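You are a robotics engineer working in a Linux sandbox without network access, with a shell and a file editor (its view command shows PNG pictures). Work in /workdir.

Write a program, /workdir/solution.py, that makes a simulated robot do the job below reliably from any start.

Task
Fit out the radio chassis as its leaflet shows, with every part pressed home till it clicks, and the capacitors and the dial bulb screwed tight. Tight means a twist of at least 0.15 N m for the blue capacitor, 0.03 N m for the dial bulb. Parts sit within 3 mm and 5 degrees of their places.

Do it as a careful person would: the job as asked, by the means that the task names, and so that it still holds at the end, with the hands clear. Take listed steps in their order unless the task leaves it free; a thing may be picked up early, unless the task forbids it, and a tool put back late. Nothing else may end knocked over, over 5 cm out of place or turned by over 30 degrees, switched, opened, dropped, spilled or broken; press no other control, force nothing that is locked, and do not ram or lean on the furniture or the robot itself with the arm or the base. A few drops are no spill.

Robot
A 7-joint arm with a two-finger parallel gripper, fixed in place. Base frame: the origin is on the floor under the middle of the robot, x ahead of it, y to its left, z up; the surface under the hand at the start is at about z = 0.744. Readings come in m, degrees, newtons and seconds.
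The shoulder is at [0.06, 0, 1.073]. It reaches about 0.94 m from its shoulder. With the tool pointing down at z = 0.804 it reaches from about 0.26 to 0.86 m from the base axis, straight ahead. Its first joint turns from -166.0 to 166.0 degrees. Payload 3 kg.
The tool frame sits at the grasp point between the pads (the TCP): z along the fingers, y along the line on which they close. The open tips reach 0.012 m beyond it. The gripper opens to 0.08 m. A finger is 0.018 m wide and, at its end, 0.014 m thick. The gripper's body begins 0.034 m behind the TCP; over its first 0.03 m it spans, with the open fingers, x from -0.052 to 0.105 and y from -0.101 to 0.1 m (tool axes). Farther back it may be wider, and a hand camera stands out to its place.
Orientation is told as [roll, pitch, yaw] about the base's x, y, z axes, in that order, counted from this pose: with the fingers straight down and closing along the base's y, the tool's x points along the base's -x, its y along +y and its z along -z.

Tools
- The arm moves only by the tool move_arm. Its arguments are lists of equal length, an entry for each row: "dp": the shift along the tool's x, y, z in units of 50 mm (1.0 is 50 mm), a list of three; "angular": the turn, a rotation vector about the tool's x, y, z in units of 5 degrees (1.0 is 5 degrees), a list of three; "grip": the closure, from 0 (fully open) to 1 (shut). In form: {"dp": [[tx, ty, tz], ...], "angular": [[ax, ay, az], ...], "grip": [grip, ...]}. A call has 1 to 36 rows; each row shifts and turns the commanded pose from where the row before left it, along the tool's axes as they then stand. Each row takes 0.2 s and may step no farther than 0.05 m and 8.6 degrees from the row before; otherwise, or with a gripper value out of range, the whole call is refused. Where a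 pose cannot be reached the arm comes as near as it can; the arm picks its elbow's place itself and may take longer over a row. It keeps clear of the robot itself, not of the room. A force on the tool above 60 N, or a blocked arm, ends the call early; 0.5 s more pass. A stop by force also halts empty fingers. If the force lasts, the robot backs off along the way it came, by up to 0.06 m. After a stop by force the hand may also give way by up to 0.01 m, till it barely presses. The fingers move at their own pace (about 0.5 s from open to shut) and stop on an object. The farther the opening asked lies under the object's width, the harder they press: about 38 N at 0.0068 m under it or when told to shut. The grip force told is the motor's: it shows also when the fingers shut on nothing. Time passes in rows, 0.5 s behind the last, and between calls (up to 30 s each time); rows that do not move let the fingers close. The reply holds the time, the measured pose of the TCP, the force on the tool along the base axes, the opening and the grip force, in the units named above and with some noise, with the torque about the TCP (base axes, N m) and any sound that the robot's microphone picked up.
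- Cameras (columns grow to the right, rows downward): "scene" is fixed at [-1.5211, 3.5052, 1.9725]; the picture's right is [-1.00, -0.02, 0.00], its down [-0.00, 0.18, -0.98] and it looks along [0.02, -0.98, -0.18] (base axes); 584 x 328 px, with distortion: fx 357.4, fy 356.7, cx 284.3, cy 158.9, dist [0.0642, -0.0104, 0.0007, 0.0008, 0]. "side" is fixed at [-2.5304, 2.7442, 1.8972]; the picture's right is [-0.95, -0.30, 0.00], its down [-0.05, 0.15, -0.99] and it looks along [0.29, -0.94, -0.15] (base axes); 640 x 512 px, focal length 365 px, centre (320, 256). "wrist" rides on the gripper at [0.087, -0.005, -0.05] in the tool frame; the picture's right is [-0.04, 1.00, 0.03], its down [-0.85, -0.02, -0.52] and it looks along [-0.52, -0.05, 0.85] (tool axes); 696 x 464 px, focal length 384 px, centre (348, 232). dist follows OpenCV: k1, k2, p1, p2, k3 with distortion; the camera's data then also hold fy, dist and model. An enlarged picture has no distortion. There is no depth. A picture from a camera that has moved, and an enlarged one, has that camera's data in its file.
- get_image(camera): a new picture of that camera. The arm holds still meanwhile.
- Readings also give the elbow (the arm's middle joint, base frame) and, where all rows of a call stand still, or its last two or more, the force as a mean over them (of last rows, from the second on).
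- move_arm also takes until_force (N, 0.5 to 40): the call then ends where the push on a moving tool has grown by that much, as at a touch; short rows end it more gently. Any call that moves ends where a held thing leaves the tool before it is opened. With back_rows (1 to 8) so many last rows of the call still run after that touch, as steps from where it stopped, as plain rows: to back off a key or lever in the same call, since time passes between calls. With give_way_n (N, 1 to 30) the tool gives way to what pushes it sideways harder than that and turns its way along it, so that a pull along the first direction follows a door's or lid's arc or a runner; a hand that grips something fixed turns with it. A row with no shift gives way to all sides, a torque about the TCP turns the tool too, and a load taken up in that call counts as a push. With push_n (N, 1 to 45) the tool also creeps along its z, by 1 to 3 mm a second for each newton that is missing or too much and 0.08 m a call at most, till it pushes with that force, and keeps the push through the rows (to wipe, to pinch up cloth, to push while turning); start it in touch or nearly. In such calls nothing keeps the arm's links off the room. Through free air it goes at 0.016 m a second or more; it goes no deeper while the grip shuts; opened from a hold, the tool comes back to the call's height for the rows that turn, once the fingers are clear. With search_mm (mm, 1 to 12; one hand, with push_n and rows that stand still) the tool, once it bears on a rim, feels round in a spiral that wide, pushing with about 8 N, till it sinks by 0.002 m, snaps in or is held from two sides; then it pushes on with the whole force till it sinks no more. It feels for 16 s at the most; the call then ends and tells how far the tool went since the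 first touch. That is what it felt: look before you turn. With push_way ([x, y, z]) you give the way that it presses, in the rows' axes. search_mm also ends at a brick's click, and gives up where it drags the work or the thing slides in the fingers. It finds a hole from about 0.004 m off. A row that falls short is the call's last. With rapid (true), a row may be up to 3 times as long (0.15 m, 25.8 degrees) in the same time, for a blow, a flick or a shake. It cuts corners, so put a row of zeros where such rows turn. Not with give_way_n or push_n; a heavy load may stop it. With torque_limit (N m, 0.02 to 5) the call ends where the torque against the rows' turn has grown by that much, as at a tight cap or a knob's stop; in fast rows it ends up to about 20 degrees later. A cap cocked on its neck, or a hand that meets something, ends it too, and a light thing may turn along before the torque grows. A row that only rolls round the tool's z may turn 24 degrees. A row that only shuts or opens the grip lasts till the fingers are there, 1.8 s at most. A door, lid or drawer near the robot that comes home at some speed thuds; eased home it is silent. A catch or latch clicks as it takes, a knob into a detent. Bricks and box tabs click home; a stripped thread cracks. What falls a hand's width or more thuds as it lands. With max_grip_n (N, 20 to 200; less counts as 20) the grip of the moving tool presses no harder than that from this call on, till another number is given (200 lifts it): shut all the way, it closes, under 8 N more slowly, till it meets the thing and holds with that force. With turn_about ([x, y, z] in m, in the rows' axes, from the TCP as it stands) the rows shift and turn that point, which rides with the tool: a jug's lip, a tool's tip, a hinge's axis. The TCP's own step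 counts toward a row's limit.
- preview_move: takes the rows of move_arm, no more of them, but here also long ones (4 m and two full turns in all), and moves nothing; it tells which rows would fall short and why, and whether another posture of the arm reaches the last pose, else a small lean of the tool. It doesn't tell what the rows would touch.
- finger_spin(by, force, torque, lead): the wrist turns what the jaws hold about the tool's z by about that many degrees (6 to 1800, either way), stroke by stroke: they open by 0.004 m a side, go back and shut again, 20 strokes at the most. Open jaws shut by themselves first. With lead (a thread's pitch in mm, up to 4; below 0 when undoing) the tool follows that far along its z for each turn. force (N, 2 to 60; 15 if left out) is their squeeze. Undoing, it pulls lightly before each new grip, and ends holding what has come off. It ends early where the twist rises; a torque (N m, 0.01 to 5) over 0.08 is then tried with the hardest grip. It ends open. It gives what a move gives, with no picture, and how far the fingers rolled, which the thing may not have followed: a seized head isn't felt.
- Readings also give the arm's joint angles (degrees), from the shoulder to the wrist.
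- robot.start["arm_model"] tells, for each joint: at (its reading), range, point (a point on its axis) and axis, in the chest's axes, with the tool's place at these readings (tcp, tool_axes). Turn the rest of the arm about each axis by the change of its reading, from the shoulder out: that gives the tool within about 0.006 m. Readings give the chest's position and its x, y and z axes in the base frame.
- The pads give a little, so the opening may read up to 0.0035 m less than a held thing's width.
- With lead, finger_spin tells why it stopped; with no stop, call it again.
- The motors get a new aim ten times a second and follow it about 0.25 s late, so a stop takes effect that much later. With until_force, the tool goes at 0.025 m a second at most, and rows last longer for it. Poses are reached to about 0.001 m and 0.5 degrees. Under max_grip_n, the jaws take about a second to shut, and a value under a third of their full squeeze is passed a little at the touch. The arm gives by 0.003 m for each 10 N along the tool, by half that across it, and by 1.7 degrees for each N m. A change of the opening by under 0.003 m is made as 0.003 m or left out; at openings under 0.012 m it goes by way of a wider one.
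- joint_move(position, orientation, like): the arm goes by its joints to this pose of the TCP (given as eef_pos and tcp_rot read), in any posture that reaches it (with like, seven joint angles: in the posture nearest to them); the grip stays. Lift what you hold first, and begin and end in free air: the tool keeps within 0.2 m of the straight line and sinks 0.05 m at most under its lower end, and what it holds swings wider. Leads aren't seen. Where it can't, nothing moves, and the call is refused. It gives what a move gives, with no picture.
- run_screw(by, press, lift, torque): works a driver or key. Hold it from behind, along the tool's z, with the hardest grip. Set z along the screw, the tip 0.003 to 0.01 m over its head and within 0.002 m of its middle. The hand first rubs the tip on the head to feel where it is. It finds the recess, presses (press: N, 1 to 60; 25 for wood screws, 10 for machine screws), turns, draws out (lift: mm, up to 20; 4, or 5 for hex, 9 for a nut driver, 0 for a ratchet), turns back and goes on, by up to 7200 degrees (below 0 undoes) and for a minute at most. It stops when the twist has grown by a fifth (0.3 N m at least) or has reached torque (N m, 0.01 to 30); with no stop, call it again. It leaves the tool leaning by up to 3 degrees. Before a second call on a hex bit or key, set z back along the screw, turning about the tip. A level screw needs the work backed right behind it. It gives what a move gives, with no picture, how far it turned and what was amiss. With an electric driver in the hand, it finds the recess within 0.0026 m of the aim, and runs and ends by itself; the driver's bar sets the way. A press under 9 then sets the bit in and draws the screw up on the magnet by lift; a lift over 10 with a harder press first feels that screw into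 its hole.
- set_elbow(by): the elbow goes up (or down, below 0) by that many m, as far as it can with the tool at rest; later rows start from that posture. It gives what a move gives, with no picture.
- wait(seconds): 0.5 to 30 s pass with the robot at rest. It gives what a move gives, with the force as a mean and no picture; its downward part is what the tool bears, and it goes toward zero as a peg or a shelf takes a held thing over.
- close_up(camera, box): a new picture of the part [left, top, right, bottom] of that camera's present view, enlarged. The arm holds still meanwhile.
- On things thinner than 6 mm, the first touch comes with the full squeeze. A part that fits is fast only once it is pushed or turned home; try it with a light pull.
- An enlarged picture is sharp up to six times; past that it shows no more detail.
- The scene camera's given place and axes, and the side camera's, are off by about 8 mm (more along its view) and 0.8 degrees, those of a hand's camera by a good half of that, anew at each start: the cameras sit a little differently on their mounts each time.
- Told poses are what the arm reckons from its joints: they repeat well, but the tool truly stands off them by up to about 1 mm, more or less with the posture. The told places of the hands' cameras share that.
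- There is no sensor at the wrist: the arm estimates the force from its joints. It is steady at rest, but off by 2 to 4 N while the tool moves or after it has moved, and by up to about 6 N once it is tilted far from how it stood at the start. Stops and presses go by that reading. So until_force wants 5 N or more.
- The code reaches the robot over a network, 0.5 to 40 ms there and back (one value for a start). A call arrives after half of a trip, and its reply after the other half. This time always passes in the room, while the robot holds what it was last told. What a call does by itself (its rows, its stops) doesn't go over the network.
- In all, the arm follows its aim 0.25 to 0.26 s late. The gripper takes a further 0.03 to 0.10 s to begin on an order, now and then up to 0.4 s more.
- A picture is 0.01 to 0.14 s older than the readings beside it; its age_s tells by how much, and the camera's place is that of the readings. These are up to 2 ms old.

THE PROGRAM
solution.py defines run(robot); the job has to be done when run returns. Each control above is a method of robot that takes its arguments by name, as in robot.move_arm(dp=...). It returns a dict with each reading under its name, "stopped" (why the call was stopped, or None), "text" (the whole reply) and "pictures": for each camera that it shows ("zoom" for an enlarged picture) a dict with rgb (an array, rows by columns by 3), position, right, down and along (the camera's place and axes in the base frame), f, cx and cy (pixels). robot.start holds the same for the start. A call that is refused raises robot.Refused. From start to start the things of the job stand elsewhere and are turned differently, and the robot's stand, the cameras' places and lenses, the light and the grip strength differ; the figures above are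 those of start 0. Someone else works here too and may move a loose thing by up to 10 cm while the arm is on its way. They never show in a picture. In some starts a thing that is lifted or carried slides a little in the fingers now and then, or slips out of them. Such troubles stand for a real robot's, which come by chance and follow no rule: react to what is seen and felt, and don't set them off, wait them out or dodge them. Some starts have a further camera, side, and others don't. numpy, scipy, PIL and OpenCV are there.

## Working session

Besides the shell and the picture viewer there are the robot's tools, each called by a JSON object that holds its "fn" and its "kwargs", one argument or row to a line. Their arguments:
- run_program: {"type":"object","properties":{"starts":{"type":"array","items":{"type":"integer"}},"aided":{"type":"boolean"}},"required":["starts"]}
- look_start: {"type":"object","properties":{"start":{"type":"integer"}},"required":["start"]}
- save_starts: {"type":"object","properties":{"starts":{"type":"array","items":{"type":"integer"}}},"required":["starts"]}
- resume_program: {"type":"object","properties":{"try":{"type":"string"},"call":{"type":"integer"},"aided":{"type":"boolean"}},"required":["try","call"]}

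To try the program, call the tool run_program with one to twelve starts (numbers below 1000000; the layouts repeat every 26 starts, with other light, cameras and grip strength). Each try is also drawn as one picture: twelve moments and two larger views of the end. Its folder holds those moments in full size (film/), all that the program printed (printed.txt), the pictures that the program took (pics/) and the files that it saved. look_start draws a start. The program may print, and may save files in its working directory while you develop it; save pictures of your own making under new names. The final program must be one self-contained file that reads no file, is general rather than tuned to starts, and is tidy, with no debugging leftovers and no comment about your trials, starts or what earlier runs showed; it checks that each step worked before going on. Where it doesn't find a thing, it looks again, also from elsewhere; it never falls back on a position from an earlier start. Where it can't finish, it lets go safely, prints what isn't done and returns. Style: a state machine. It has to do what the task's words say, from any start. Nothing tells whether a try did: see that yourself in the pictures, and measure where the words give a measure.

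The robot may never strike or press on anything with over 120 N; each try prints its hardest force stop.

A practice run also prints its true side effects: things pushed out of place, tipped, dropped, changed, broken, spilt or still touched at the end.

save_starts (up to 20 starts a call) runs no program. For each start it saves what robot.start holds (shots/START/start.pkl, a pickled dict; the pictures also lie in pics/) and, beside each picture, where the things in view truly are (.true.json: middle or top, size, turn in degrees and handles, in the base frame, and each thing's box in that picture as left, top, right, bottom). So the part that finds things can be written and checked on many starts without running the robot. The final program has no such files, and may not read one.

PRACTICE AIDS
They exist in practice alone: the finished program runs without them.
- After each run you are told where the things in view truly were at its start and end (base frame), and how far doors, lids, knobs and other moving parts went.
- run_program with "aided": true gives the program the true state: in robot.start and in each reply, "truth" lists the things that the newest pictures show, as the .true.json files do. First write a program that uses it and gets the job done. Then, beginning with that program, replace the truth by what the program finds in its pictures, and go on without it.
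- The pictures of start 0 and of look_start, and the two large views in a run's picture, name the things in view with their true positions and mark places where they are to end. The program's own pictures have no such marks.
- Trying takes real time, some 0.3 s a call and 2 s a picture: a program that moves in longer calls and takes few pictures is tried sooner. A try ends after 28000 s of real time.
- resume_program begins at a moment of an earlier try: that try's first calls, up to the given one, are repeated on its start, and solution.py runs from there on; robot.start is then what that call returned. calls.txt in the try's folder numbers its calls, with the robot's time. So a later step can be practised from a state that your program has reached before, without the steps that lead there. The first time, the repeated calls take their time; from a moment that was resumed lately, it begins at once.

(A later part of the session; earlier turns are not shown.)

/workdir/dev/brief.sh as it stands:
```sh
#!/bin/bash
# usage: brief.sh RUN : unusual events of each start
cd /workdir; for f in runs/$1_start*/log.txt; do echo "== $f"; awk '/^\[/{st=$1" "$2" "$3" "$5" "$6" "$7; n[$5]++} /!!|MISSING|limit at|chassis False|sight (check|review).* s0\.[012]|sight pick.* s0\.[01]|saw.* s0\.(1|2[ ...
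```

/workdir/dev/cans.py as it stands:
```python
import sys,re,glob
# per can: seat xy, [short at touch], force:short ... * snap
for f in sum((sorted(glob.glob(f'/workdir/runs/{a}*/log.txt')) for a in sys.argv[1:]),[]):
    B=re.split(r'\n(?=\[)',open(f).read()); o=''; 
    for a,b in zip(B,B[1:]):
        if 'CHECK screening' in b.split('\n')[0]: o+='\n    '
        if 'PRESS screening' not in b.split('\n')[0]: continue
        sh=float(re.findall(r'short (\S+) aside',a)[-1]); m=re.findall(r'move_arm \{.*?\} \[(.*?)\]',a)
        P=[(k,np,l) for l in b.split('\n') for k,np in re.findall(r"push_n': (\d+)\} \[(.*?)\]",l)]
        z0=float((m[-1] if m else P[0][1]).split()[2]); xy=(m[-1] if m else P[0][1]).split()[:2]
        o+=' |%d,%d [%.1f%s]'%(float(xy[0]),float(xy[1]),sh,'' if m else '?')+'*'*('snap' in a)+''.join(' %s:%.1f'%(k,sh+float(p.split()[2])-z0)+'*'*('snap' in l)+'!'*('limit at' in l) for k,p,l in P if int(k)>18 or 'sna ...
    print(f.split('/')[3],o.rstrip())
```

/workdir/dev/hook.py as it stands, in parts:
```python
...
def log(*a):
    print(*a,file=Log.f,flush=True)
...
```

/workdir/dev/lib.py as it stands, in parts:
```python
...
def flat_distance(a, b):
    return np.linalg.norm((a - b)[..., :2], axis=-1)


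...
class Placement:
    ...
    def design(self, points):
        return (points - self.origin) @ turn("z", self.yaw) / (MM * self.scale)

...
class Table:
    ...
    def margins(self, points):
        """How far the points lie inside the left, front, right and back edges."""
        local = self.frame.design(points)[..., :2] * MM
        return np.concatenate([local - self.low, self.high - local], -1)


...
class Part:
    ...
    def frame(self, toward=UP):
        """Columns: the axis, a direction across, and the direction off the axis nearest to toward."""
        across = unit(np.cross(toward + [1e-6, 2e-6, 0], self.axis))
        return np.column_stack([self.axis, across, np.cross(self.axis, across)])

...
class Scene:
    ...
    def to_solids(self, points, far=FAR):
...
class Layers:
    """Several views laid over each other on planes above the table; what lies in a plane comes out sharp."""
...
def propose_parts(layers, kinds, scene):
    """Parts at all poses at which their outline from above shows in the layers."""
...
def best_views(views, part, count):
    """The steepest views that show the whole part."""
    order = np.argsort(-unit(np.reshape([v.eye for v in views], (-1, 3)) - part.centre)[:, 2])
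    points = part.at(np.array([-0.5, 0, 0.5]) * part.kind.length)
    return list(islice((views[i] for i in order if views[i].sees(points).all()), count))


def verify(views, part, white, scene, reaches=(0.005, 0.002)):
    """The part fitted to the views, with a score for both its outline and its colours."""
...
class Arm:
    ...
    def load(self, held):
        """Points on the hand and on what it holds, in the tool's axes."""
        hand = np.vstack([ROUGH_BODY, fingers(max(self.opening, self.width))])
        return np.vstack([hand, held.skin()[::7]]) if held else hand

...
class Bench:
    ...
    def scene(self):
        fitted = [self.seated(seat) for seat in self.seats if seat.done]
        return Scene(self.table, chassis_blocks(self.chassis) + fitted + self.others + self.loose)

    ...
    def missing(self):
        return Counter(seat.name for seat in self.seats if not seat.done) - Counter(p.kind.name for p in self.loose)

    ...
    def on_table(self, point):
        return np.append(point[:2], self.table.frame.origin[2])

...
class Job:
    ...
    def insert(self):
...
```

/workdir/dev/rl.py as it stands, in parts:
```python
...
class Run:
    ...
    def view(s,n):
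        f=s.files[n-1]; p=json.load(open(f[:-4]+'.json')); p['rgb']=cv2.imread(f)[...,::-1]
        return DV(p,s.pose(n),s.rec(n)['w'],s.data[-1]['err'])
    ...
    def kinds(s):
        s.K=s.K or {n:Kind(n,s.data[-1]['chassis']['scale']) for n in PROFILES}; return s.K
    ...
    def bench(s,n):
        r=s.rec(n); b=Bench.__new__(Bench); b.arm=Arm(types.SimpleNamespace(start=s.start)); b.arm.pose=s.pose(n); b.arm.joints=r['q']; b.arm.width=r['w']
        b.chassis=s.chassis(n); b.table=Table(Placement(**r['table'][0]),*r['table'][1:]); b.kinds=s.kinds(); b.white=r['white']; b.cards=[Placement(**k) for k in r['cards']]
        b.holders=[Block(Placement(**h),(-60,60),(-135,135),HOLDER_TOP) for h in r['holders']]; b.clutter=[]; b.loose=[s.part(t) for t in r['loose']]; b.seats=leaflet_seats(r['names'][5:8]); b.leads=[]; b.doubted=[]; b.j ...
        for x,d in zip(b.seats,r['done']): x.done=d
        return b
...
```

{"fn": "run_program", "kwargs": {
  "starts": [143,130,131,132,136,137,138,145],
  "aided": true
}}

```text
start 143: the program ran to its end; ended at 1754 s after 1138 calls; force stops 0; side effects: none; picture: runs/041_start143/film.png
truly, at the start (base frame, m): radio chassis middle [0.578, 0.038, 0.793], turned -3.0 degrees; red valve middle [0.46, 0.266, 0.76], turned -108.0 degrees; grey valve middle [0.558, 0.321, 0.76], turned -166.0 degrees; gold valve middle [0.48, 0.347, 0.76], turned 142.0 degrees; small glass valve middle [0.535, 0.205, 0.78], turned 159.0 degrees; small glass valve middle [0.442, 0.196, 0.754], turned -132.0 degrees; small glass valve middle [0.767, 0.169, 0.754], turned 29.0 degrees; screening can middle [0.701, -0.127, 0.76], turned -167.0 degrees; screening can middle [0.842, -0.107, 0.76], turned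 141.0 degrees; screening can middle [0.498, -0.161, 0.76], turned -72.0 degrees; copper coil middle [0.776, 0.394, 0.76], turned -44.0 degrees; copper coil middle [0.83, 0.321, 0.76], turned -51.0 degrees; blue capacitor middle [0.463, -0.266, 0.758], turned 109.0 degrees; blue capacitor middle [0.579, -0.348, 0.758], turned -81.0 degrees; dial bulb middle [0.776, -0.335, 0.751], turned -81.0 degrees; white fuse middle [0.759, -0.218, 0.772], turned 112.0 degrees
truly, at the end (base frame, m): radio chassis middle [0.578, 0.038, 0.793], turned -2.0 degrees; red valve middle [0.569, 0.098, 0.83], turned -6.0 degrees; grey valve middle [0.623, 0.096, 0.83], turned -70.0 degrees; gold valve middle [0.582, 0.038, 0.83], turned -76.0 degrees; small glass valve middle [0.456, -0.016, 0.818], turned -136.0 degrees; small glass valve middle [0.694, -0.027, 0.818], turned -60.0 degrees; small glass valve middle [0.575, -0.021, 0.818], turned -62.0 degrees; screening can middle [0.456, -0.017, 0.819], turned 31.0 degrees; screening can middle [0.575, -0.022, 0.819], turned -109.0 degrees; screening can middle [0.694, -0.027, 0.819], turned -123.0 degrees; copper coil middle [0.515, -0.019, 0.819], turned 2.0 degrees; copper coil middle [0.635, -0.024, 0.819], turned -77.0 degrees; blue capacitor middle [0.641, 0.035, 0.823], turned -40.0 degrees; blue capacitor middle [0.699, 0.033, 0.823], turned 55.0 degrees; dial bulb middle [0.526, 0.04, 0.805], turned -75.0 degrees; white fuse middle [0.468, 0.043, 0.802], turned -2.0 degrees
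capacitor: it is not seen between the fingers
press: the part does not click
press: the part does not click
All parts are fitted.

start 130: the program ran to its end; ended at 2071 s after 1340 calls; force stops 1, the hardest at 60 N; side effects: none; picture: runs/041_start130/film.png
truly, at the start (base frame, m): radio chassis middle [0.62, -0.012, 0.793], turned -87.0 degrees; red valve middle [0.452, 0.068, 0.76], turned 167.0 degrees; gold valve middle [0.763, 0.104, 0.76], turned -32.0 degrees; grey valve middle [0.785, 0.256, 0.76], turned -124.0 degrees; small glass valve middle [0.524, 0.195, 0.78], turned 4.0 degrees; small glass valve middle [0.467, 0.314, 0.754], turned 96.0 degrees; small glass valve middle [0.542, 0.326, 0.754], turned 120.0 degrees; screening can middle [0.841, -0.391, 0.76], turned -166.0 degrees; screening can middle [0.796, -0.159, 0.76], turned 119.0 degrees; screening can middle [0.808, -0.281, 0.76], turned -112.0 degrees; copper coil middle [0.76, 0.012, 0.76], turned 158.0 degrees; blue capacitor middle [0.468, -0.083, 0.758], turned -139.0 degrees; white fuse middle [0.664, -0.266, 0.772], turned 95.0 degrees; black aerial rod middle [0.715, -0.262, 0.772], turned 95.0 degrees; valve holder middle [0.624, 0.226, 0.752], turned -88.0 degrees; letter b block middle [0.603, 0.363, 0.756], turned -95.0 degrees
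truly, at the end (base frame, m): radio chassis middle [0.618, -0.012, 0.793], turned -88.0 degrees; red valve middle [0.678, 0.002, 0.831], turned -48.0 degrees; gold valve middle [0.68, -0.052, 0.831], turned -52.0 degrees; grey valve middle [0.619, -0.016, 0.831], turned -160.0 degrees; small glass valve middle [0.553, 0.106, 0.818], turned -87.0 degrees; small glass valve middle [0.558, -0.014, 0.818], turned -149.0 degrees; small glass valve middle [0.563, -0.134, 0.818], turned -102.0 degrees; screening can middle [0.553, 0.106, 0.819], turned -41.0 degrees; screening can middle [0.558, -0.014, 0.819], turned -19.0 degrees; screening can middle [0.563, -0.134, 0.819], turned 48.0 degrees; copper coil middle [0.556, 0.046, 0.82], turned -71.0 degrees; copper coil middle [0.561, -0.074, 0.82], turned 149.0 degrees; blue capacitor middle [0.621, -0.075, 0.824], turned -95.0 degrees; blue capacitor middle [0.624, -0.134, 0.824], turned -138.0 degrees; dial bulb middle [0.616, 0.04, 0.806], turned 166.0 degrees; white fuse middle [0.614, 0.099, 0.803], turned -88.0 degrees
insert: stopped in row 7: the held thing left the tool; the commanded pose is now the measured one
set_down: stopped in row 8: the held thing left the tool; the commanded pose is now the measured one
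pick: stopped in row 5: the held thing left the tool; the commanded pose is now the measured one
press: the part does not click
press: the part does not click
All parts are fitted.

start 131: the program ran to its end; ended at 1750 s after 1128 calls; force stops 0; side effects: none; picture: runs/041_start131/film.png
truly, at the start (base frame, m): radio chassis middle [0.648, 0.054, 0.794], turned -73.0 degrees; red valve middle [0.769, 0.374, 0.761], turned -130.0 degrees; grey valve middle [0.503, 0.273, 0.761], turned -106.0 degrees; gold valve middle [0.779, 0.136, 0.761], turned -118.0 degrees; small glass valve middle [0.47, 0.177, 0.755], turned -34.0 degrees; small glass valve middle [0.553, 0.425, 0.755], turned -1.0 degrees; small glass valve middle [0.476, 0.129, 0.755], turned -20.0 degrees; screening can middle [0.614, -0.304, 0.761], turned -6.0 degrees; screening can middle [0.412, -0.221, 0.761], turned -68.0 degrees; screening can middle [0.81, -0.292, 0.761], turned -158.0 degrees; copper coil middle [0.315, 0.233, 0.76], turned -84.0 degrees; copper coil middle [0.655, 0.274, 0.783], turned 139.0 degrees; blue capacitor middle [0.481, -0.071, 0.759], turned 140.0 degrees; blue capacitor middle [0.721, -0.336, 0.759], turned 152.0 degrees; dial bulb middle [0.42, -0.141, 0.752], turned 154.0 degrees; white fuse middle [0.714, -0.183, 0.772], turned 96.0 degrees
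truly, at the end (base frame, m): radio chassis middle [0.647, 0.054, 0.794], turned -73.0 degrees; red valve middle [0.701, 0.082, 0.831], turned -56.0 degrees; grey valve middle [0.717, 0.03, 0.831], turned -128.0 degrees; gold valve middle [0.649, 0.049, 0.832], turned -86.0 degrees; small glass valve middle [0.555, 0.15, 0.818], turned -129.0 degrees; small glass valve middle [0.625, -0.078, 0.818], turned -168.0 degrees; small glass valve middle [0.59, 0.036, 0.819], turned -120.0 degrees; screening can middle [0.555, 0.151, 0.819], turned 8.0 degrees; screening can middle [0.59, 0.036, 0.819], turned -109.0 degrees; screening can middle [0.625, -0.078, 0.819], turned -61.0 degrees; copper coil middle [0.607, -0.021, 0.82], turned -109.0 degrees; copper coil middle [0.572, 0.093, 0.82], turned 103.0 degrees; blue capacitor middle [0.666, -0.007, 0.824], turned -9.0 degrees; blue capacitor middle [0.683, -0.063, 0.824], turned -108.0 degrees; dial bulb middle [0.632, 0.103, 0.806], turned 93.0 degrees; white fuse middle [0.615, 0.159, 0.803], turned 107.0 degrees
press: the part does not click
press: the part does not click
All parts are fitted.

start 132: the program ran to its end; ended at 1951 s after 1210 calls; force stops 0; side effects: none; picture: runs/041_start132/film.png
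truly, at the start (base frame, m): radio chassis middle [0.42, 0.546, 0.782], turned -48.0 degrees; red valve middle [0.26, 0.485, 0.748], turned -114.0 degrees; grey valve middle [0.201, 0.717, 0.782], turned -166.0 degrees; small glass valve middle [0.441, 0.748, 0.742], turned 46.0 degrees; screening can middle [0.402, 0.257, 0.748], turned 83.0 degrees; screening can middle [0.777, 0.309, 0.748], turned -117.0 degrees; screening can middle [0.618, 0.573, 0.748], turned 141.0 degrees; copper coil middle [0.154, 0.787, 0.747], turned -75.0 degrees; blue capacitor middle [0.656, 0.23, 0.745], turned -19.0 degrees; blue capacitor middle [0.518, 0.386, 0.745], turned 52.0 degrees; dial bulb middle [0.367, 0.38, 0.738], turned -2.0 degrees; white fuse middle [0.672, 0.413, 0.76], turned 136.0 degrees; black aerial rod middle [0.709, 0.45, 0.76], turned 136.0 degrees; parts holder middle [0.635, 0.374, 0.747], turned -44.0 degrees
truly, at the end (base frame, m): radio chassis middle [0.399, 0.528, 0.782], turned -51.0 degrees; red valve middle [0.44, 0.577, 0.821], turned 55.0 degrees; grey valve middle [0.476, 0.533, 0.821], turned 176.0 degrees; gold valve middle [0.402, 0.524, 0.821], turned -40.0 degrees; small glass valve middle [0.43, 0.392, 0.808], turned 134.0 degrees; small glass valve middle [0.272, 0.585, 0.808], turned -119.0 degrees; small glass valve middle [0.351, 0.489, 0.808], turned -86.0 degrees; screening can middle [0.272, 0.585, 0.809], turned 62.0 degrees; screening can middle [0.351, 0.489, 0.809], turned -46.0 degrees; screening can middle [0.43, 0.392, 0.809], turned -56.0 degrees; copper coil middle [0.312, 0.537, 0.81], turned 83.0 degrees; copper coil middle [0.391, 0.44, 0.81], turned -139.0 degrees; blue capacitor middle [0.441, 0.477, 0.814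], turned -83.0 degrees; blue capacitor middle [0.48, 0.43, 0.814], turned -138.0 degrees; dial bulb middle [0.365, 0.57, 0.795], turned 164.0 degrees; white fuse middle [0.327, 0.616, 0.792], turned -51.0 degrees
press: the part does not click
press: the part does not click
All parts are fitted.

start 136: the program ran to its end; ended at 2008 s after 1301 calls; force stops 1, the hardest at 60 N; side effects: none; picture: runs/041_start136/film.png
truly, at the start (base frame, m): radio chassis middle [0.627, 0.053, 0.794], turned -79.0 degrees; red valve middle [0.429, 0.386, 0.76], turned -85.0 degrees; gold valve middle [0.727, 0.235, 0.76], turned 26.0 degrees; grey valve middle [0.756, 0.174, 0.76], turned -143.0 degrees; screening can middle [0.44, -0.022, 0.76], turned 24.0 degrees; screening can middle [0.435, 0.075, 0.76], turned -142.0 degrees; screening can middle [0.642, -0.324, 0.76], turned 10.0 degrees; copper coil middle [0.377, 0.141, 0.76], turned -3.0 degrees; copper coil middle [0.456, 0.19, 0.76], turned 180.0 degrees; blue capacitor middle [0.808, -0.247, 0.758], turned -79.0 degrees; blue capacitor middle [0.527, -0.248, 0.758], turned -152.0 degrees; dial bulb middle [0.508, -0.121, 0.751], turned 65.0 degrees; white fuse middle [0.755, -0.162, 0.772], turned 102.0 degrees; black aerial rod middle [0.805, -0.151, 0.772], turned 102.0 degrees; parts holder middle [0.703, -0.172, 0.76], turned -78.0 degrees; valve holder middle [0.606, 0.313, 0.752], turned -80.0 degrees
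truly, at the end (base frame, m): radio chassis middle [0.626, 0.053, 0.794], turned -79.0 degrees; red valve middle [0.683, 0.076, 0.832], turned -129.0 degrees; gold valve middle [0.695, 0.022, 0.832], turned -46.0 degrees; grey valve middle [0.627, 0.048, 0.832], turned -105.0 degrees; small glass valve middle [0.566, 0.041, 0.819], turned -143.0 degrees; small glass valve middle [0.542, 0.161, 0.819], turned 153.0 degrees; small glass valve middle [0.59, -0.079, 0.819], turned -151.0 degrees; screening can middle [0.542, 0.161, 0.82], turned -87.0 degrees; screening can middle [0.566, 0.041, 0.82], turned -94.0 degrees; screening can middle [0.59, -0.079, 0.82], turned -93.0 degrees; copper coil middle [0.554, 0.101, 0.821], turned -47.0 degrees; copper coil middle [0.578, -0.019, 0.821], turned -178.0 degrees; blue capacitor middle [0.651, -0.069, 0.825], turned 83.0 degrees; blue capacitor middle [0.639, -0.011, 0.825], turned 84.0 degrees; dial bulb middle [0.616, 0.105, 0.807], turned -143.0 degrees; white fuse middle [0.604, 0.164, 0.804], turned 101.0 degrees
press: the part does not click
press: the part does not click
press: the part does not click
press: the part does not click
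press: the part does not click
press: the part does not click
All parts are fitted.

start 137: the program ran to its end; ended at 1196 s after 827 calls; force stops 0; side effects: none; picture: runs/041_start137/film.png
truly, at the start (base frame, m): radio chassis middle [0.644, -0.126, 0.795], turned 80.0 degrees; red valve middle [0.506, 0.173, 0.762], turned 106.0 degrees; gold valve middle [0.827, 0.037, 0.762], turned -128.0 degrees; grey valve middle [0.566, 0.179, 0.762], turned 98.0 degrees; small glass valve middle [0.585, 0.259, 0.756], turned 82.0 degrees; small glass valve middle [0.527, 0.038, 0.756], turned 41.0 degrees; small glass valve middle [0.519, 0.106, 0.756], turned 127.0 degrees; screening can middle [0.462, -0.286, 0.762], turned 57.0 degrees; copper coil middle [0.537, 0.269, 0.761], turned 142.0 degrees; copper coil middle [0.502, -0.101, 0.761], turned 167.0 degrees; blue capacitor middle [0.783, -0.274, 0.76], turned -151.0 degrees; letter e block middle [0.642, 0.313, 0.757], turned -130.0 degrees; letter l block middle [0.606, 0.38, 0.758], turned -62.0 degrees; letter b block middle [0.692, 0.262, 0.757], turned -121.0 degrees; valve holder middle [0.708, 0.139, 0.754], turned -99.0 degrees; letter s block middle [0.686, 0.386, 0.758], turned -94.0 degrees
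truly, at the end (base frame, m): radio chassis middle [0.643, -0.126, 0.795], turned 80.0 degrees; red valve middle [0.506, 0.173, 0.762], turned 106.0 degrees; screening can middle [0.462, -0.286, 0.762], turned 57.0 degrees; screening can middle [0.438, -0.409, 0.762], turned 162.0 degrees; screening can middle [0.737, -0.492, 0.762], turned -149.0 degrees; copper coil middle [0.502, -0.101, 0.761], turned 167.0 degrees; blue capacitor middle [0.395, 0.638, 0.76], turned 128.0 degrees; parts holder middle [0.62, -0.377, 0.761], turned -90.0 degrees
dial bulb: it is not seen between the fingers
set_down: stopped in row 1: the held thing left the tool; the commanded pose is now the measured one
set_down: stopped in row 10: the held thing left the tool; the commanded pose is now the measured one
Not fitted: capacitor, grey valve, gold valve, red valve, glass valve, glass valve, glass valve, coil, coil, screening can, screening can, screening can

start 138: the program ran to its end; ended at 1916 s after 1193 calls; force stops 0; side effects: none; picture: runs/041_start138/film.png
truly, at the start (base frame, m): radio chassis middle [0.587, -0.012, 0.783], turned -90.0 degrees; red valve middle [0.705, 0.436, 0.75], turned -111.0 degrees; grey valve middle [0.599, 0.326, 0.783], turned -41.0 degrees; gold valve middle [0.552, 0.235, 0.75], turned -35.0 degrees; small glass valve middle [0.454, 0.103, 0.744], turned 83.0 degrees; small glass valve middle [0.759, 0.138, 0.744], turned 146.0 degrees; screening can middle [0.576, -0.379, 0.75], turned 4.0 degrees; screening can middle [0.461, -0.139, 0.75], turned -91.0 degrees; screening can middle [0.417, -0.047, 0.75], turned -23.0 degrees; copper coil middle [0.651, 0.326, 0.772], turned -117.0 degrees; copper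 coil middle [0.44, 0.243, 0.75], turned -138.0 degrees; blue capacitor middle [0.46, -0.316, 0.748], turned -48.0 degrees; blue capacitor middle [0.743, -0.097, 0.748], turned 176.0 degrees; dial bulb middle [0.676, -0.343, 0.741], turned -131.0 degrees; white fuse middle [0.687, -0.251, 0.762], turned 89.0 degrees; black aerial rod middle [0.738, -0.251, 0.762], turned 89.0 degrees
truly, at the end (base frame, m): radio chassis middle [0.557, -0.012, 0.783], turned -90.0 degrees; red valve middle [0.618, -0.001, 0.82], turned 64.0 degrees; grey valve middle [0.617, -0.055, 0.82], turned -144.0 degrees; gold valve middle [0.557, -0.016, 0.82], turned -101.0 degrees; small glass valve middle [0.497, -0.131, 0.808], turned -111.0 degrees; small glass valve middle [0.497, -0.011, 0.809], turned -156.0 degrees; small glass valve middle [0.498, 0.109, 0.808], turned -98.0 degrees; screening can middle [0.498, 0.109, 0.809], turned -135.0 degrees; screening can middle [0.498, -0.011, 0.809], turned -20.0 degrees; screening can middle [0.497, -0.131, 0.809], turned 132.0 degrees; copper coil middle [0.498, 0.049, 0.81], turned 147.0 degrees; copper coil middle [0.497, -0.071, 0.81], turned -99.0 degrees; blue capacitor middle [0.557, -0.075, 0.813], turned 146.0 degrees; blue capacitor middle [0.557, -0.134, 0.813], turned -179.0 degrees; dial bulb middle [0.558, 0.04, 0.796], turned -125.0 degrees; white fuse middle [0.558, 0.099, 0.793], turned -90.0 degrees
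press: the part does not click
All parts are fitted.

start 145: the program ran to its end; ended at 1851 s after 1184 calls; force stops 1, the hardest at 60 N; side effects: none; picture: runs/041_start145/film.png
truly, at the start (base frame, m): radio chassis middle [0.592, -0.043, 0.793], turned -83.0 degrees; red valve middle [0.422, 0.254, 0.761], turned -180.0 degrees; grey valve middle [0.415, 0.103, 0.761], turned 40.0 degrees; gold valve middle [0.517, 0.286, 0.761], turned 147.0 degrees; small glass valve middle [0.465, -0.124, 0.755], turned -54.0 degrees; small glass valve middle [0.742, 0.311, 0.755], turned 158.0 degrees; small glass valve middle [0.78, 0.195, 0.755], turned -121.0 degrees; screening can middle [0.775, -0.167, 0.761], turned 8.0 degrees; screening can middle [0.827, -0.333, 0.761], turned -72.0 degrees; copper coil middle [0.431, -0.052, 0.76], turned -177.0 degrees; copper coil middle [0.728, 0.108, 0.76], turned 26.0 degrees; blue capacitor middle [0.756, -0.111, 0.758], turned 176.0 degrees; blue capacitor middle [0.398, -0.189, 0.758], turned -36.0 degrees; white fuse middle [0.692, -0.329, 0.772], turned 80.0 degrees; black aerial rod middle [0.741, -0.337, 0.772], turned 80.0 degrees; valve holder middle [0.607, 0.201, 0.753], turned -86.0 degrees
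truly, at the end (base frame, m): radio chassis middle [0.59, -0.043, 0.793], turned -83.0 degrees; red valve middle [0.648, -0.025, 0.83], turned -19.0 degrees; grey valve middle [0.654, -0.079, 0.83], turned -129.0 degrees; gold valve middle [0.591, -0.047, 0.83], turned -114.0 degrees; small glass valve middle [0.531, -0.05, 0.818], turned -127.0 degrees; small glass valve middle [0.518, 0.068, 0.818], turned -53.0 degrees; small glass valve middle [0.545, -0.168, 0.818], turned 175.0 degrees; screening can middle [0.518, 0.069, 0.819], turned -92.0 degrees; screening can middle [0.531, -0.05, 0.819], turned -105.0 degrees; screening can middle [0.545, -0.168, 0.819], turned 172.0 degrees; copper coil middle [0.524, 0.009, 0.82], turned -59.0 degrees; copper coil middle [0.538, -0.109, 0.82], turned -63.0 degrees; blue capacitor middle [0.604, -0.163, 0.823], turned -148.0 degrees; blue capacitor middle [0.597, -0.106, 0.823], turned -67.0 degrees; dial bulb middle [0.584, 0.008, 0.806], turned -70.0 degrees; white fuse middle [0.578, 0.066, 0.803], turned 97.0 degrees
All parts are fitted.
```

```bash
cd /workdir; grep -n "left the tool" runs/041_start137/log.txt | cut -c1-200; tail -32 runs/041_start137/log.txt | cut -c1-330; python3 dev/cans.py 041; grep -h "sight review" runs/041*/log.txt | sed 's/ tilt.*//' | awk '{s=substr($NF,2); $NF=""; if(!($0 in m)||s<m[$0])m[$0]=s; n[$0]++} END{for(k in m)print k,m[k],n[k]}'; grep -h -B2 "limit at" runs/041*/log.txt | cut -c1-200
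```

```text
133:      #364 move_arm {} [ 773.2 -294.5  813.2] F [1.9, 1.0, -0.2] T [-0.15, 0.4, 0.01] w 0.0 | stopped in row 1: the held thing left the tool; the commanded pose is now the measured one
134:   !! SETBACK stopped in row 1: the held thing left the tool; the commanded pose is now the measured one [ 0.773 -0.294  0.813] [-23.  58.  -9.  72.  62.  55.  89.]
152:      #415 move_arm {} [493.  446.2 855.9] F [-0.4, 0.6, 0.2] T [0.02, -0.07, -0.03] w 0.0 | stopped in row 10: the held thing left the tool; the commanded pose is now the measured one
153:   !! SETBACK stopped in row 10: the held thing left the tool; the commanded pose is now the measured one [0.493 0.446 0.856] [ 13.  47.  28.  91.  20.  71. -30.]
   grasp capacitor use2 c9.6 skew0 lean10 roll7 at [-0. -0. 10.] w26.1 open40 xyz [ 0.762 -0.294  0.759]
[674s #384 p90 cpu35] PICK capacitor
   sight pick capacitor s0.43 tilt 89 (true 90) err [-0.2 -0.2 -1. ] off [-0.1 -0.   0.3]
      #391 move_arm {} [ 760.9 -296.   768.2] F [1.6, -1.2, 1.5] T [0.02, 0.13, 0.03] w 0.025 | mean force: [1.58, -1.18, 1.65]
[686s #392 p91 cpu35] SET_DOWN capacitor
      #396 move_arm {'until_force': 7} [501.2 427.8 772. ] F [0.4, -0.3, 2.2] T [-0.13, -0.12, 0.0] w 0.0246 | stopped in row 11: UF
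[701s #398 p91 cpu35] INSPECT capacitor
   saw capacitor s0.55 tilt 90 (true 90) err [-0.5 -0.1 -0.4]
   grasp capacitor use1 c3.9 skew0 lean45 roll-0 at [ 0. -0. 16.] w26.1 open40 xyz [0.499 0.42  0.759]
[709s #405 p93 cpu35] PICK capacitor
   sight pick capacitor s0.65 tilt 90 (true 90) err [-1.  -0.3 -0.4] off [-0.5 -0.2  0. ]
      #412 move_arm {} [509.9 420.2 770.2] F [1.3, 0.1, 2.5] T [-0.09, -0.15, -0.02] w 0.025 | mean force: [1.22, 0.02, 2.44]
[721s #413 p94 cpu35] SET_DOWN capacitor
      #415 move_arm {} [493.  446.2 855.9] F [-0.4, 0.6, 0.2] T [0.02, -0.07, -0.03] w 0.0 | stopped in row 10: the held thing left the tool; the commanded pose is now the measured one
   !! SETBACK stopped in row 10: the held thing left the tool; the commanded pose is now the measured one [0.493 0.446 0.856] [ 13.  47.  28.  91.  20.  71. -30.]
[724s #415 p94 cpu35] RECOVER capacitor
[727s #417 p94 cpu35] SEARCH capacitor
   MISSING {'capacitor': 1}
[741s #429 p98 cpu36] SURVEY capacitor
   MISSING {'capacitor': 1}
   found [('screening can', 0.69), ('screening can', 0.63), ('screening can', 0.62), ('grey valve', 0.56), ('gold valve', 0.55), ('coil', 0.55), ('coil', 0.51), ('red valve', 0.41), ('glass valve', 0.43), ('glass valve', 0.43), ('glass valve', 0.41)] scale 0.941414983917282
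[849s #529 p131 cpu48] SURVEY capacitor
   MISSING {'capacitor': 1}
   found [('screening can', 0.69), ('screening can', 0.64), ('screening can', 0.61), ('grey valve', 0.57), ('coil', 0.54), ('gold valve', 0.53), ('coil', 0.51), ('red valve', 0.42), ('glass valve', 0.44), ('glass valve', 0.41), ('glass valve', 0.4)] scale 0.941414983917282
[962s #628 p164 cpu60] SURVEY capacitor
   MISSING {'capacitor': 1}
   found [('screening can', 0.69), ('screening can', 0.63), ('screening can', 0.62), ('grey valve', 0.56), ('gold valve', 0.54), ('coil', 0.55), ('coil', 0.53), ('red valve', 0.4), ('glass valve', 0.42), ('glass valve', 0.41), ('glass valve', 0.39)] scale 0.941414983917282
[1074s #727 p197 cpu70] SURVEY capacitor
   MISSING {'capacitor': 1}
   found [('screening can', 0.69), ('screening can', 0.65), ('screening can', 0.63), ('grey valve', 0.56), ('gold valve', 0.56), ('coil', 0.52), ('coil', 0.51), ('red valve', 0.42), ('glass valve', 0.43), ('glass valve', 0.42), ('glass valve', 0.41)] scale 0.941414983917282
[1187s #826 p230 cpu81] FINISH capacitor
[1196s #827 p230 cpu81] END 292 ['capacitor', 'grey valve', 'gold valve', 'red valve', 'glass valve', 'glass valve', 'glass valve', 'coil', 'coil', 'screening can', 'screening can', 'screening can']
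041_start130  |553,106 [-0.1?] 26:-0.2 |559,-13 [-0.3?] 26:-0.3 |563,-133 [-0.3]*
     |552,106 [-0.1]*
     |558,-13 [-0.0]*
041_start131  |554,151 [0.1?] 26:0.1 34:0.0 |589,36 [-0.6]*
     |625,-77 [-0.8?] 26:-0.9 |554,151 [-0.0]*
     |625,-77 [0.4?] 10:0.4*
041_start132  |272,585 [2.8] |352,488 [-0.5?] 26:-0.5 |429,391 [0.7] 26:0.3 34:-0.6*
     |272,585 [1.0] 26:0.7 34:0.6 41:-0.6*
     |350,488 [1.1] 26:0.8 34:0.7 41:-0.4*
041_start136  |541,159 [-0.4?] 26:-0.5 |565,40 [2.8] |589,-80 [0.6] 26:0.3 34:-0.7*
     |541,161 [0.6] 26:0.3 34:0.2 41:-0.7*
     |565,40 [1.4] 26:-0.1*
041_start137 
041_start138  |498,108 [1.0] 26:0.6 34:0.2 41:-1.1*
     |498,-11 [-0.6] 26:-0.8 |497,-131 [1.0] 26:0.5 34:-0.7*
     |497,-11 [0.8] 26:0.6 34:0.4 41:-1.3*
041_start143  |455,-16 [-0.2] 26:-0.2 |575,-21 [-0.3?] 26:-0.4 |695,-26 [0.6?] 26:0.5 34:0.4 41:-0.5*
     |455,-16 [1.5] 26:0.0*
     |575,-21 [0.9] 26:0.6 34:0.5 41:-0.4*
041_start145  |518,67 [-0.1]*
     |531,-49 [0.1]*
     |544,-167 [0.1]*
sight review grey valve  0.43 7
sight review red valve  0.36 7
sight review gold valve  0.38 7
sight review coil  0.39 14
sight review capacitor  0.53 14
sight review aerial rod  0.57 7
sight review fuse  0.35 7
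sight review screening can  0.52 21
sight review dial bulb  0.47 7
      #594 move_arm {'push_n': 10} [680.8 -51.6 867.9] F [-2.6, -1.4, 9.1] T [0.1, 0.06, 0.13] w 0.0214 | mean force: [-1.85, -1.25, 8.06]
      #595 move_arm {'push_n': 18} [680.6 -51.6 866.4] F [-2.3, -0.9, 16.4] T [0.06, 0.21, 0.12] w 0.0214 | mean force: [-2.0, -1.21, 14.6]
      #596 move_arm {'push_n': 26} [680.5 -51.1 862.4] F [0.9, -1.2, 0.0] T [0.0, -0.05, 0.03] w 0.0214 | mean force: [-2.73, -1.58, 17.73] / heard: snap / stopped in row 2: the force on the tool pass
--
[1510s #938 p180 cpu57] PICK coil
   sight pick coil s0.66 tilt 0 (true 0) err [-0.8 -0.2 -0.4] off [-0.4  0.6 -0.1]
      #945 move_arm {} [ 469.  -170.5  798.3] F [-0.2, -1.1, -0.6] T [0.35, -0.51, -0.09] w 0.0296 | mean force: [-1.85, -1.22, 2.84] / stopped in row 1: the force on the tool passed its limit at 60 N
--
   held dial bulb s0.60 tilt 0 (true 0) err [ 0.2 -0.6  0.4] | prior  [ 0.1 -0.6  0.4] slid 0.1
   chassis True moved [ 0.1 -0.3  0.2] -0.04 err [-0.4 -0.3]
      #197 move_arm {'until_force': 7} [585.4   7.3 823.1] F [-2.1, 0.9, 0.4] T [0.0, -0.1, -0.34] w 0.0112 | stopped in row 7: the force on the tool passed its limit at 60 N (the readings are from af
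```

View /workdir/runs/041_start137/film.png

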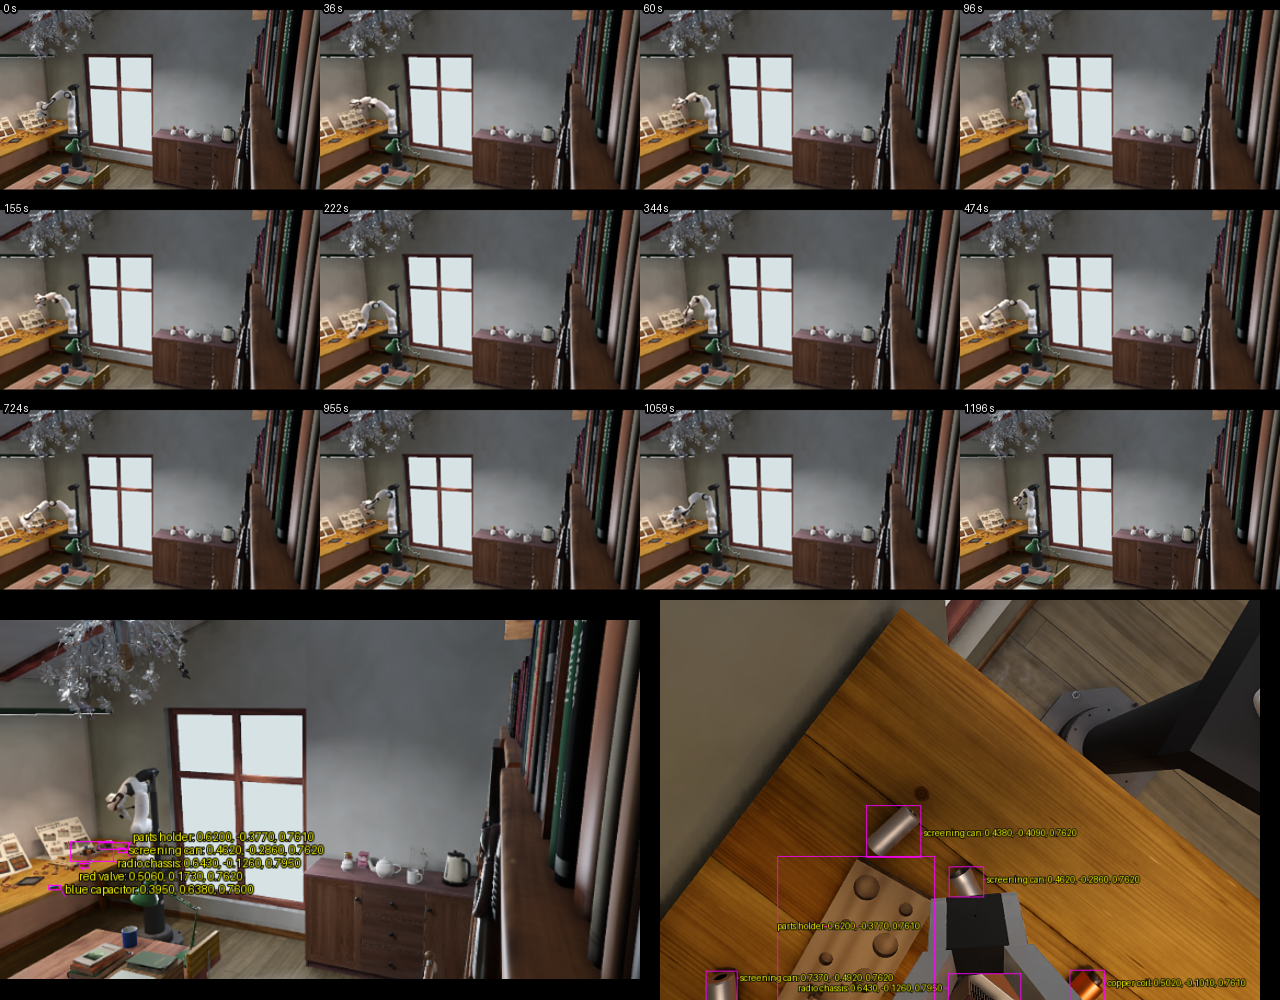

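```bash
cd /workdir && cat dev/rl.py; export OMP_NUM_THREADS=1; cat > dev/t52.py <<'E'
import sys; sys.path.insert(0,'/workdir/dev')
from rl import *
import pickle
D=pickle.load(open('/workdir/runs/041_start137/log.pkl','rb'))['data']
print(D[-1]['table'])
for d in D[93:132]:
    T=[(np.round(t['centre'],3),t.get('box')) for t in d['truth'] if 'capacitor' in t['name'] and t['centre'][1]>0.2]
    if T: print(d['pic'],d['state'],d['p'].round(2),T)
E
python3 dev/t52.py | head -30; dev/brief.sh 041 200 | sed -n '/start136/,/END/p'
```

```text
from util import *
import glob,json,types
class Run:
    def __init__(s,name):
        s.dir=glob.glob(f'/workdir/runs/{name}')[0] if not name.startswith('/') else name
        D=pickle.load(open(s.dir+'/log.pkl','rb')); s.data,s.start=D['data'],D['start']
        s.files=[f for f in sorted(glob.glob(s.dir+'/pics/*_wrist.png'),key=lambda f:int(os.path.basename(f).split('_')[0]))][1:]; s.K=None
    def rec(s,n): return s.data[n-1]
    def pose(s,n): return Pose(s.rec(n)['p'],s.rec(n)['R'])
    def view(s,n):
        f=s.files[n-1]; p=json.load(open(f[:-4]+'.json')); p['rgb']=cv2.imread(f)[...,::-1]
        return DV(p,s.pose(n),s.rec(n)['w'],s.data[-1]['err'])
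    def chassis(s,n): return Placement(**s.rec(n)['chassis'])
    def kinds(s):
        s.K=s.K or {n:Kind(n,s.data[-1]['chassis']['scale']) for n in PROFILES}; return s.K
    def part(s,t): return Part(s.kinds()[t[0]],*t[1:])
    def bench(s,n):
        r=s.rec(n); b=Bench.__new__(Bench); b.arm=Arm(types.SimpleNamespace(start=s.start)); b.arm.pose=s.pose(n); b.arm.joints=r['q']; b.arm.width=r['w']
        b.chassis=s.chassis(n); b.table=Table(Placement(**r['table'][0]),*r['table'][1:]); b.kinds=s.kinds(); b.white=r['white']; b.cards=[Placement(**k) for k in r['cards']]
        b.holders=[Block(Placement(**h),(-60,60),(-135,135),HOLDER_TOP) for h in r['holders']]; b.clutter=[]; b.loose=[s.part(t) for t in r['loose']]; b.seats=leaflet_seats(r['names'][5:8]); b.leads=[]; b.doubted=[]; b.just_seen=[]
        for x,d in zip(b.seats,r['done']): x.done=d
        return b
def show(v,parts=(),pts=(),label='',gain=1.2):
    im=bgr(v.rgb*gain)
    for p in parts:
        for u in v.project(p.outline(v.eye)[0]): cv2.circle(im,np.int32(np.clip(u.round(),-9,999)),1,(0,255,0),-1)
    for u in (v.project(np.array(pts)) if len(pts) else []): cv2.circle(im,np.int32(np.clip(u.round(),-99,999)),9,(0,0,255))
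    cv2.putText(im,label,(4,18),0,0.6,(255,255,255),2); return im
if __name__=='__main__':
    ims=[]
    for a in sys.argv[1:]:
        if not a.isdigit(): R=Run(a); continue
        n=int(a); r=R.rec(n); P=[R.part(t) for t in r['loose']]+([R.pose(n).to_world(R.part(r['held']))] if r['held'] else [])
        v=R.view(n); ims.append(show(v,[p for p in P if (p.centre-v.eye)@v.axes[:,2]>0.03],R.chassis(n).world(MARKS[:,:3]) if r['chassis'] else [],f"{n} {r['state']}"))
    tile(ims,min(len(ims),3 if len(ims)!=4 else 2))
({'origin': array([0.    , 0.    , 0.7455]), 'yaw': np.float64(-99.01890406688844), 'scale': 1}, array([-1.5  ,  0.275]), array([0.5 , 1.07]))
94 pick [0.51 0.42 0.81] [(array([0.499, 0.42 , 0.759]), None)]
95 search [0.46 0.54 0.98] [(array([0.395, 0.638, 0.76 ]), None)]
96 search [0.41 0.49 0.98] [(array([0.395, 0.638, 0.76 ]), None)]
97 search [0.5  0.43 1.  ] [(array([0.395, 0.638, 0.76 ]), None)]
124 survey [0.59 0.49 1.04] [(array([0.395, 0.638, 0.76 ]), None)]
125 survey [0.46 0.57 1.04] [(array([0.395, 0.638, 0.76 ]), None)]
126 survey [0.43 0.44 1.04] [(array([0.395, 0.638, 0.76 ]), None)]
== runs/041_start136/log.txt
[1345s #809 p163 INSERT coil | held coil s0.50 tilt 8 (true 2) err [-2.6 -1. 6.2] | prior [ 0.7 -1.2 1.5] slid 8.6
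[1362s #823 p166 PRESS coil | !! SETBACK the part does not click [0.556 0.102 0.85 ] [ 17. 17. -4. 133. -9. 35. -43.]
[1374s #832 p166 INSERT coil | held coil s0.56 tilt 4 (true 10) err [-1. -1.2 4.5] | prior [-2.7 -1.4 6.7] slid 4.4
[1374s #832 p166 INSERT coil | held coil s0.56 tilt 2 (true 6) err [-2.4 -1.2 6.9] | prior [-1.2 -1.3 4.9] slid 3.1
[1388s #846 p169 PRESS coil | !! SETBACK the part does not click [ 0.582 -0.02 0.849] [ 8. 19. -10. 129. 3. 37. -18.]
[1413s #866 p171 PRESS coil | !! SETBACK the part does not click [0.556 0.103 0.849] [ 14. 16. -2. 134. -7. 33. -45.]
[1441s #889 p173 PRESS coil | !! SETBACK the part does not click [ 0.582 -0.017 0.849] [ 5. 18. -6. 131. -3. 34. -42.]
[1510s #938 p180 PICK coil | #945 move_arm {} [ 469. -170.5 798.3] F [-0.2, -1.1, -0.6]  w 0.0296 |  / stopped in row 1: the force on the tool passed its limit at 60 N (the readings are from after the
[1519s #946 p181 INSERT coil | held coil s0.60 tilt 4 (true 2) err [ 1.8 -0.6 -1.8] | prior [ 0.3 -0.3 1.2] slid 4.4
[1519s #946 p181 INSERT coil | held coil s0.54 tilt 5 (true 4) err [ 4.3 -0.8 -5. ] | prior [ 2.3 -1. -2.2] slid 5.8
[1519s #946 p181 INSERT coil | held coil s0.52 tilt 4 (true 9) err [ 3.1 -0.5 -2.3] | prior [ 4.1 -0.7 -4.1] slid 4.0
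[1750s #1114 p211 PRESS screening can | !! SETBACK the part does not click [0.541 0.16 0.846] [ -7. 18. 24. 136. -15. 28. -24.]
[1773s #1131 p213 PRESS screening can | !! SETBACK the part does not click [0.565 0.04 0.848] [-14. 16. 17. 136. -10. 28. -32.]
[2008s #1301 p242 cpu69] END 285 []
```

```bash
cd /workdir && export OMP_NUM_THREADS=1; cat > dev/t52.py <<'E'
import sys; sys.path.insert(0,'/workdir/dev')
from rl import *
R=Run('041_start137'); b=R.bench(96); P=np.array([.395,.638,.76])
print(b.table.frame.design(P), b.missing(), b.table.margins(P), b.scene.to_solids(P))
for pics,L in ((range(95,99),lambda V:Layers(V,b.on_table(np.array([.493,.446,0])),0.0,(-.25,.25),(-.25,.25))),(range(99,132),lambda V:Layers(V,b.table.frame.origin,b.table.frame.yaw,(-0.72,.5),(b.table.low[1],b.table.high[1])))):
    V=[R.view(n) for n in pics]; layers=L(V)
    C=[p for p in propose_parts(layers,[b.kinds['capacitor']],b.scene)]
    print(len(C))
    for p in C:
        if flat_distance(p.centre,P)<0.03:
            q=verify(V,p,b.white,b.scene); print(p.centre,p.axis,round(p.score,2),len(best_views(V,p,5)),q.score,q.centre)
E
python3 dev/t52.py | head -40; python3 dev/rl.py 041_start137 95 96 97 124 125 126; sed -n '/^\[1345s/,/^\[1600s/p' runs/041_start136/log.txt | cut -c1-170 | head -42
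```

```text
[-692.0325  290.1034   14.4788] Counter({'capacitor': 1}) [0.808  0.0151 1.192  0.7799] 0.06
72
[0.397  0.632  0.7586] [-0.809  -0.5878  0.    ] 0.4 0 0.0 [0.397  0.632  0.7586]
[0.397  0.632  0.7586] [ 0.809   0.5878 -0.    ] 0.4 0 0.0 [0.397  0.632  0.7586]
184
[0.3936 0.6362 0.7586] [0.7988 0.6016 0.    ] 0.5 1 0.0 [0.3936 0.6362 0.7586]
[0.3936 0.6362 0.7586] [-0.7988 -0.6016 -0.    ] 0.5 1 0.0 [0.3936 0.6362 0.7586]
[0.4225 0.6397 0.7794] [0. 0. 1.] 0.29 2 0.02741410148768124 [0.4219 0.6389 0.7794]
[0.4225 0.6397 0.7794] [-0. -0. -1.] 0.29 2 0.021055332389025388 [0.4213 0.639  0.7794]
[1345s #809 p163 cpu54] INSERT coil
   held coil s0.50 tilt 8 (true 2) err [-2.6 -1.   6.2] | prior  [ 0.7 -1.2  1.5] slid 8.6
   chassis True moved [ 0.4  0.4 -0.4] -0.0 err [ 0.1 -0.3]
   held coil s0.52 tilt 0 (true 8) err [-2.2 -0.3  5.4] | prior  [-2.2 -0.5  5.5] slid 0.2
   chassis True moved [-0.3 -0.3 -0. ] -0.0 err [-0.2 -0.6]
   held coil s0.51 tilt 0 (true 8) err [-2.4 -0.5  6.1] | prior  [-2.4 -0.5  6. ] slid 0.1
   chassis True moved [ 0.2 -0.1 -0.1] -0.0 err [ 0.1 -0.7]
      #823 move_arm {'until_force': 7} [555.1 101.3 849.9] F [-1.7, -1.8, 0.5] T [0.24, -0.47, 0.25] w 0.0296 | stopped in row 11: UF
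   short 0.8 aside [0.1 0.2]
[1362s #823 p166 cpu55] PRESS coil
      #824 move_arm {'push_n': 10} [554.9 101.4 849.9] F [-2.6, -1.0, 11.1] T [0.25, -0.4, 0.19] w 0.0296 | mean force: [-2.8, -1.19, 9.96]
      #825 move_arm {'push_n': 18} [555.1 101.7 849.9] F [-5.2, -1.5, 20.3] T [0.14, -0.32, 0.14] w 0.0296 | mean force: [-4.58, -1.33, 18.18]
      #826 move_arm {'push_n': 26} [555.1 101.7 849.9] F [-6.9, -0.3, 27.1] T [0.07, -0.1, 0.23] w 0.0296 | mean force: [-6.71, -0.76, 26.09]
      #827 move_arm {'push_n': 34} [555.6 102.4 849.7] F [-7.0, -0.6, 35.1] T [-0.04, -0.12, 0.19] w 0.0296 | mean force: [-6.05, -1.25, 33.46]
      #828 move_arm {'push_n': 41} [555.6 102.5 849.7] F [-4.9, 0.1, 40.7] T [-0.27, -0.13, 0.33] w 0.0296 | mean force: [-5.43, -0.75, 40.94]
      #829 move_arm {'push_n': 45} [556.1 103.2 849.6] F [-5.7, -0.9, 45.3] T [0.27, 0.38, 0.18] w 0.0296 | mean force: [-6.12, -0.54, 45.76]
      #830 move_arm {'until_force': 7} [555.8 102.  849.7] F [-2.0, -1.1, 1.6] T [0.25, -0.46, 0.09] w 0.0296 | stopped in row 2: UF
   !! SETBACK the part does not click [0.556 0.102 0.85 ] [ 17.  17.  -4. 133.  -9.  35. -43.]
[1371s #830 p166 cpu55] RECOVER coil
[1374s #832 p166 cpu55] INSERT coil
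   held coil s0.56 tilt 4 (true 10) err [-1.  -1.2  4.5] | prior  [-2.7 -1.4  6.7] slid 4.4
   chassis True moved [-0.2 -0.5  0.4] -0.01 err [-0.1 -1.2]
   held coil s0.56 tilt 2 (true 6) err [-2.4 -1.2  6.9] | prior  [-1.2 -1.3  4.9] slid 3.1
   chassis True moved [-0.1  0.4 -0.1] -0.04 err [-0.2 -0.8]
   held coil s0.48 tilt 0 (true 8) err [-2.8 -1.1  6.3] | prior  [-3.  -1.1  6.3] slid 0.1
   chassis True moved [-0.2 -0.1  0.1] 0.02 err [-0.4 -0.9]
   short 0.3 aside [0.3 1. ]
[1388s #846 p169 cpu55] PRESS coil
      #847 move_arm {'push_n': 10} [578.7 -19.1 850.1] F [-3.5, -2.7, 11.0] T [0.35, -0.3, 0.2] w 0.0296 | mean force: [-3.75, -2.41, 10.03]
      #848 move_arm {'push_n': 18} [578.7 -19.  850.1] F [-5.8, -1.6, 19.8] T [0.4, -0.19, 0.21] w 0.0296 | mean force: [-5.21, -2.16, 18.01]
      #849 move_arm {'push_n': 26} [578.7 -19.1 850.1] F [-5.8, -1.6, 26.6] T [0.54, -0.09, 0.12] w 0.0296 | mean force: [-6.25, -1.42, 25.82]
      #850 move_arm {'push_n': 34} [579.  -19.2 850. ] F [-7.6, -2.0, 35.4] T [0.6, 0.09, 0.13] w 0.0296 | mean force: [-7.54, -1.84, 34.65]
      #851 move_arm {'push_n': 41} [579.3 -19.3 849.8] F [-7.7, -2.5, 41.3] T [0.59, 0.16, 0.15] w 0.0296 | mean force: [-7.91, -2.46, 41.49]
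      #852 move_arm {'push_n': 45} [579.8 -19.5 849.8] F [-7.5, -3.0, 47.3] T [0.59, 0.2, 0.17] w 0.0296 | mean force: [-7.8, -2.85, 46.27]
      #853 move_arm {'until_force': 7} [582.1 -20.2 849. ] F [-0.5, -2.8, 2.6] T [0.19, -0.53, 0.16] w 0.0296 | stopped in row 2: UF
   !! SETBACK the part does not click [ 0.582 -0.02   0.849] [  8.  19. -10. 129.   3.  37. -18.]
[1397s #853 p169 cpu55] RECOVER coil
[1400s #855 p169 cpu55] INSERT coil
   held coil s0.47 tilt 0 (true 9) err [-3.2 -0.9  7.2] | prior  [-3.7 -0.7  7.2] slid 0.2
   chassis True moved [ 0.5  0.1 -0.1] 0.02 err [ 0.1 -0.8]
   held coil s0.51 tilt 0 (true 9) err [-3.  -0.3  6.5] | prior  [-2.9 -0.2  6.9] slid 0.1
   chassis True moved [-0.1  0.3 -0.4] 0.02 err [ 0.  -0.5]
```

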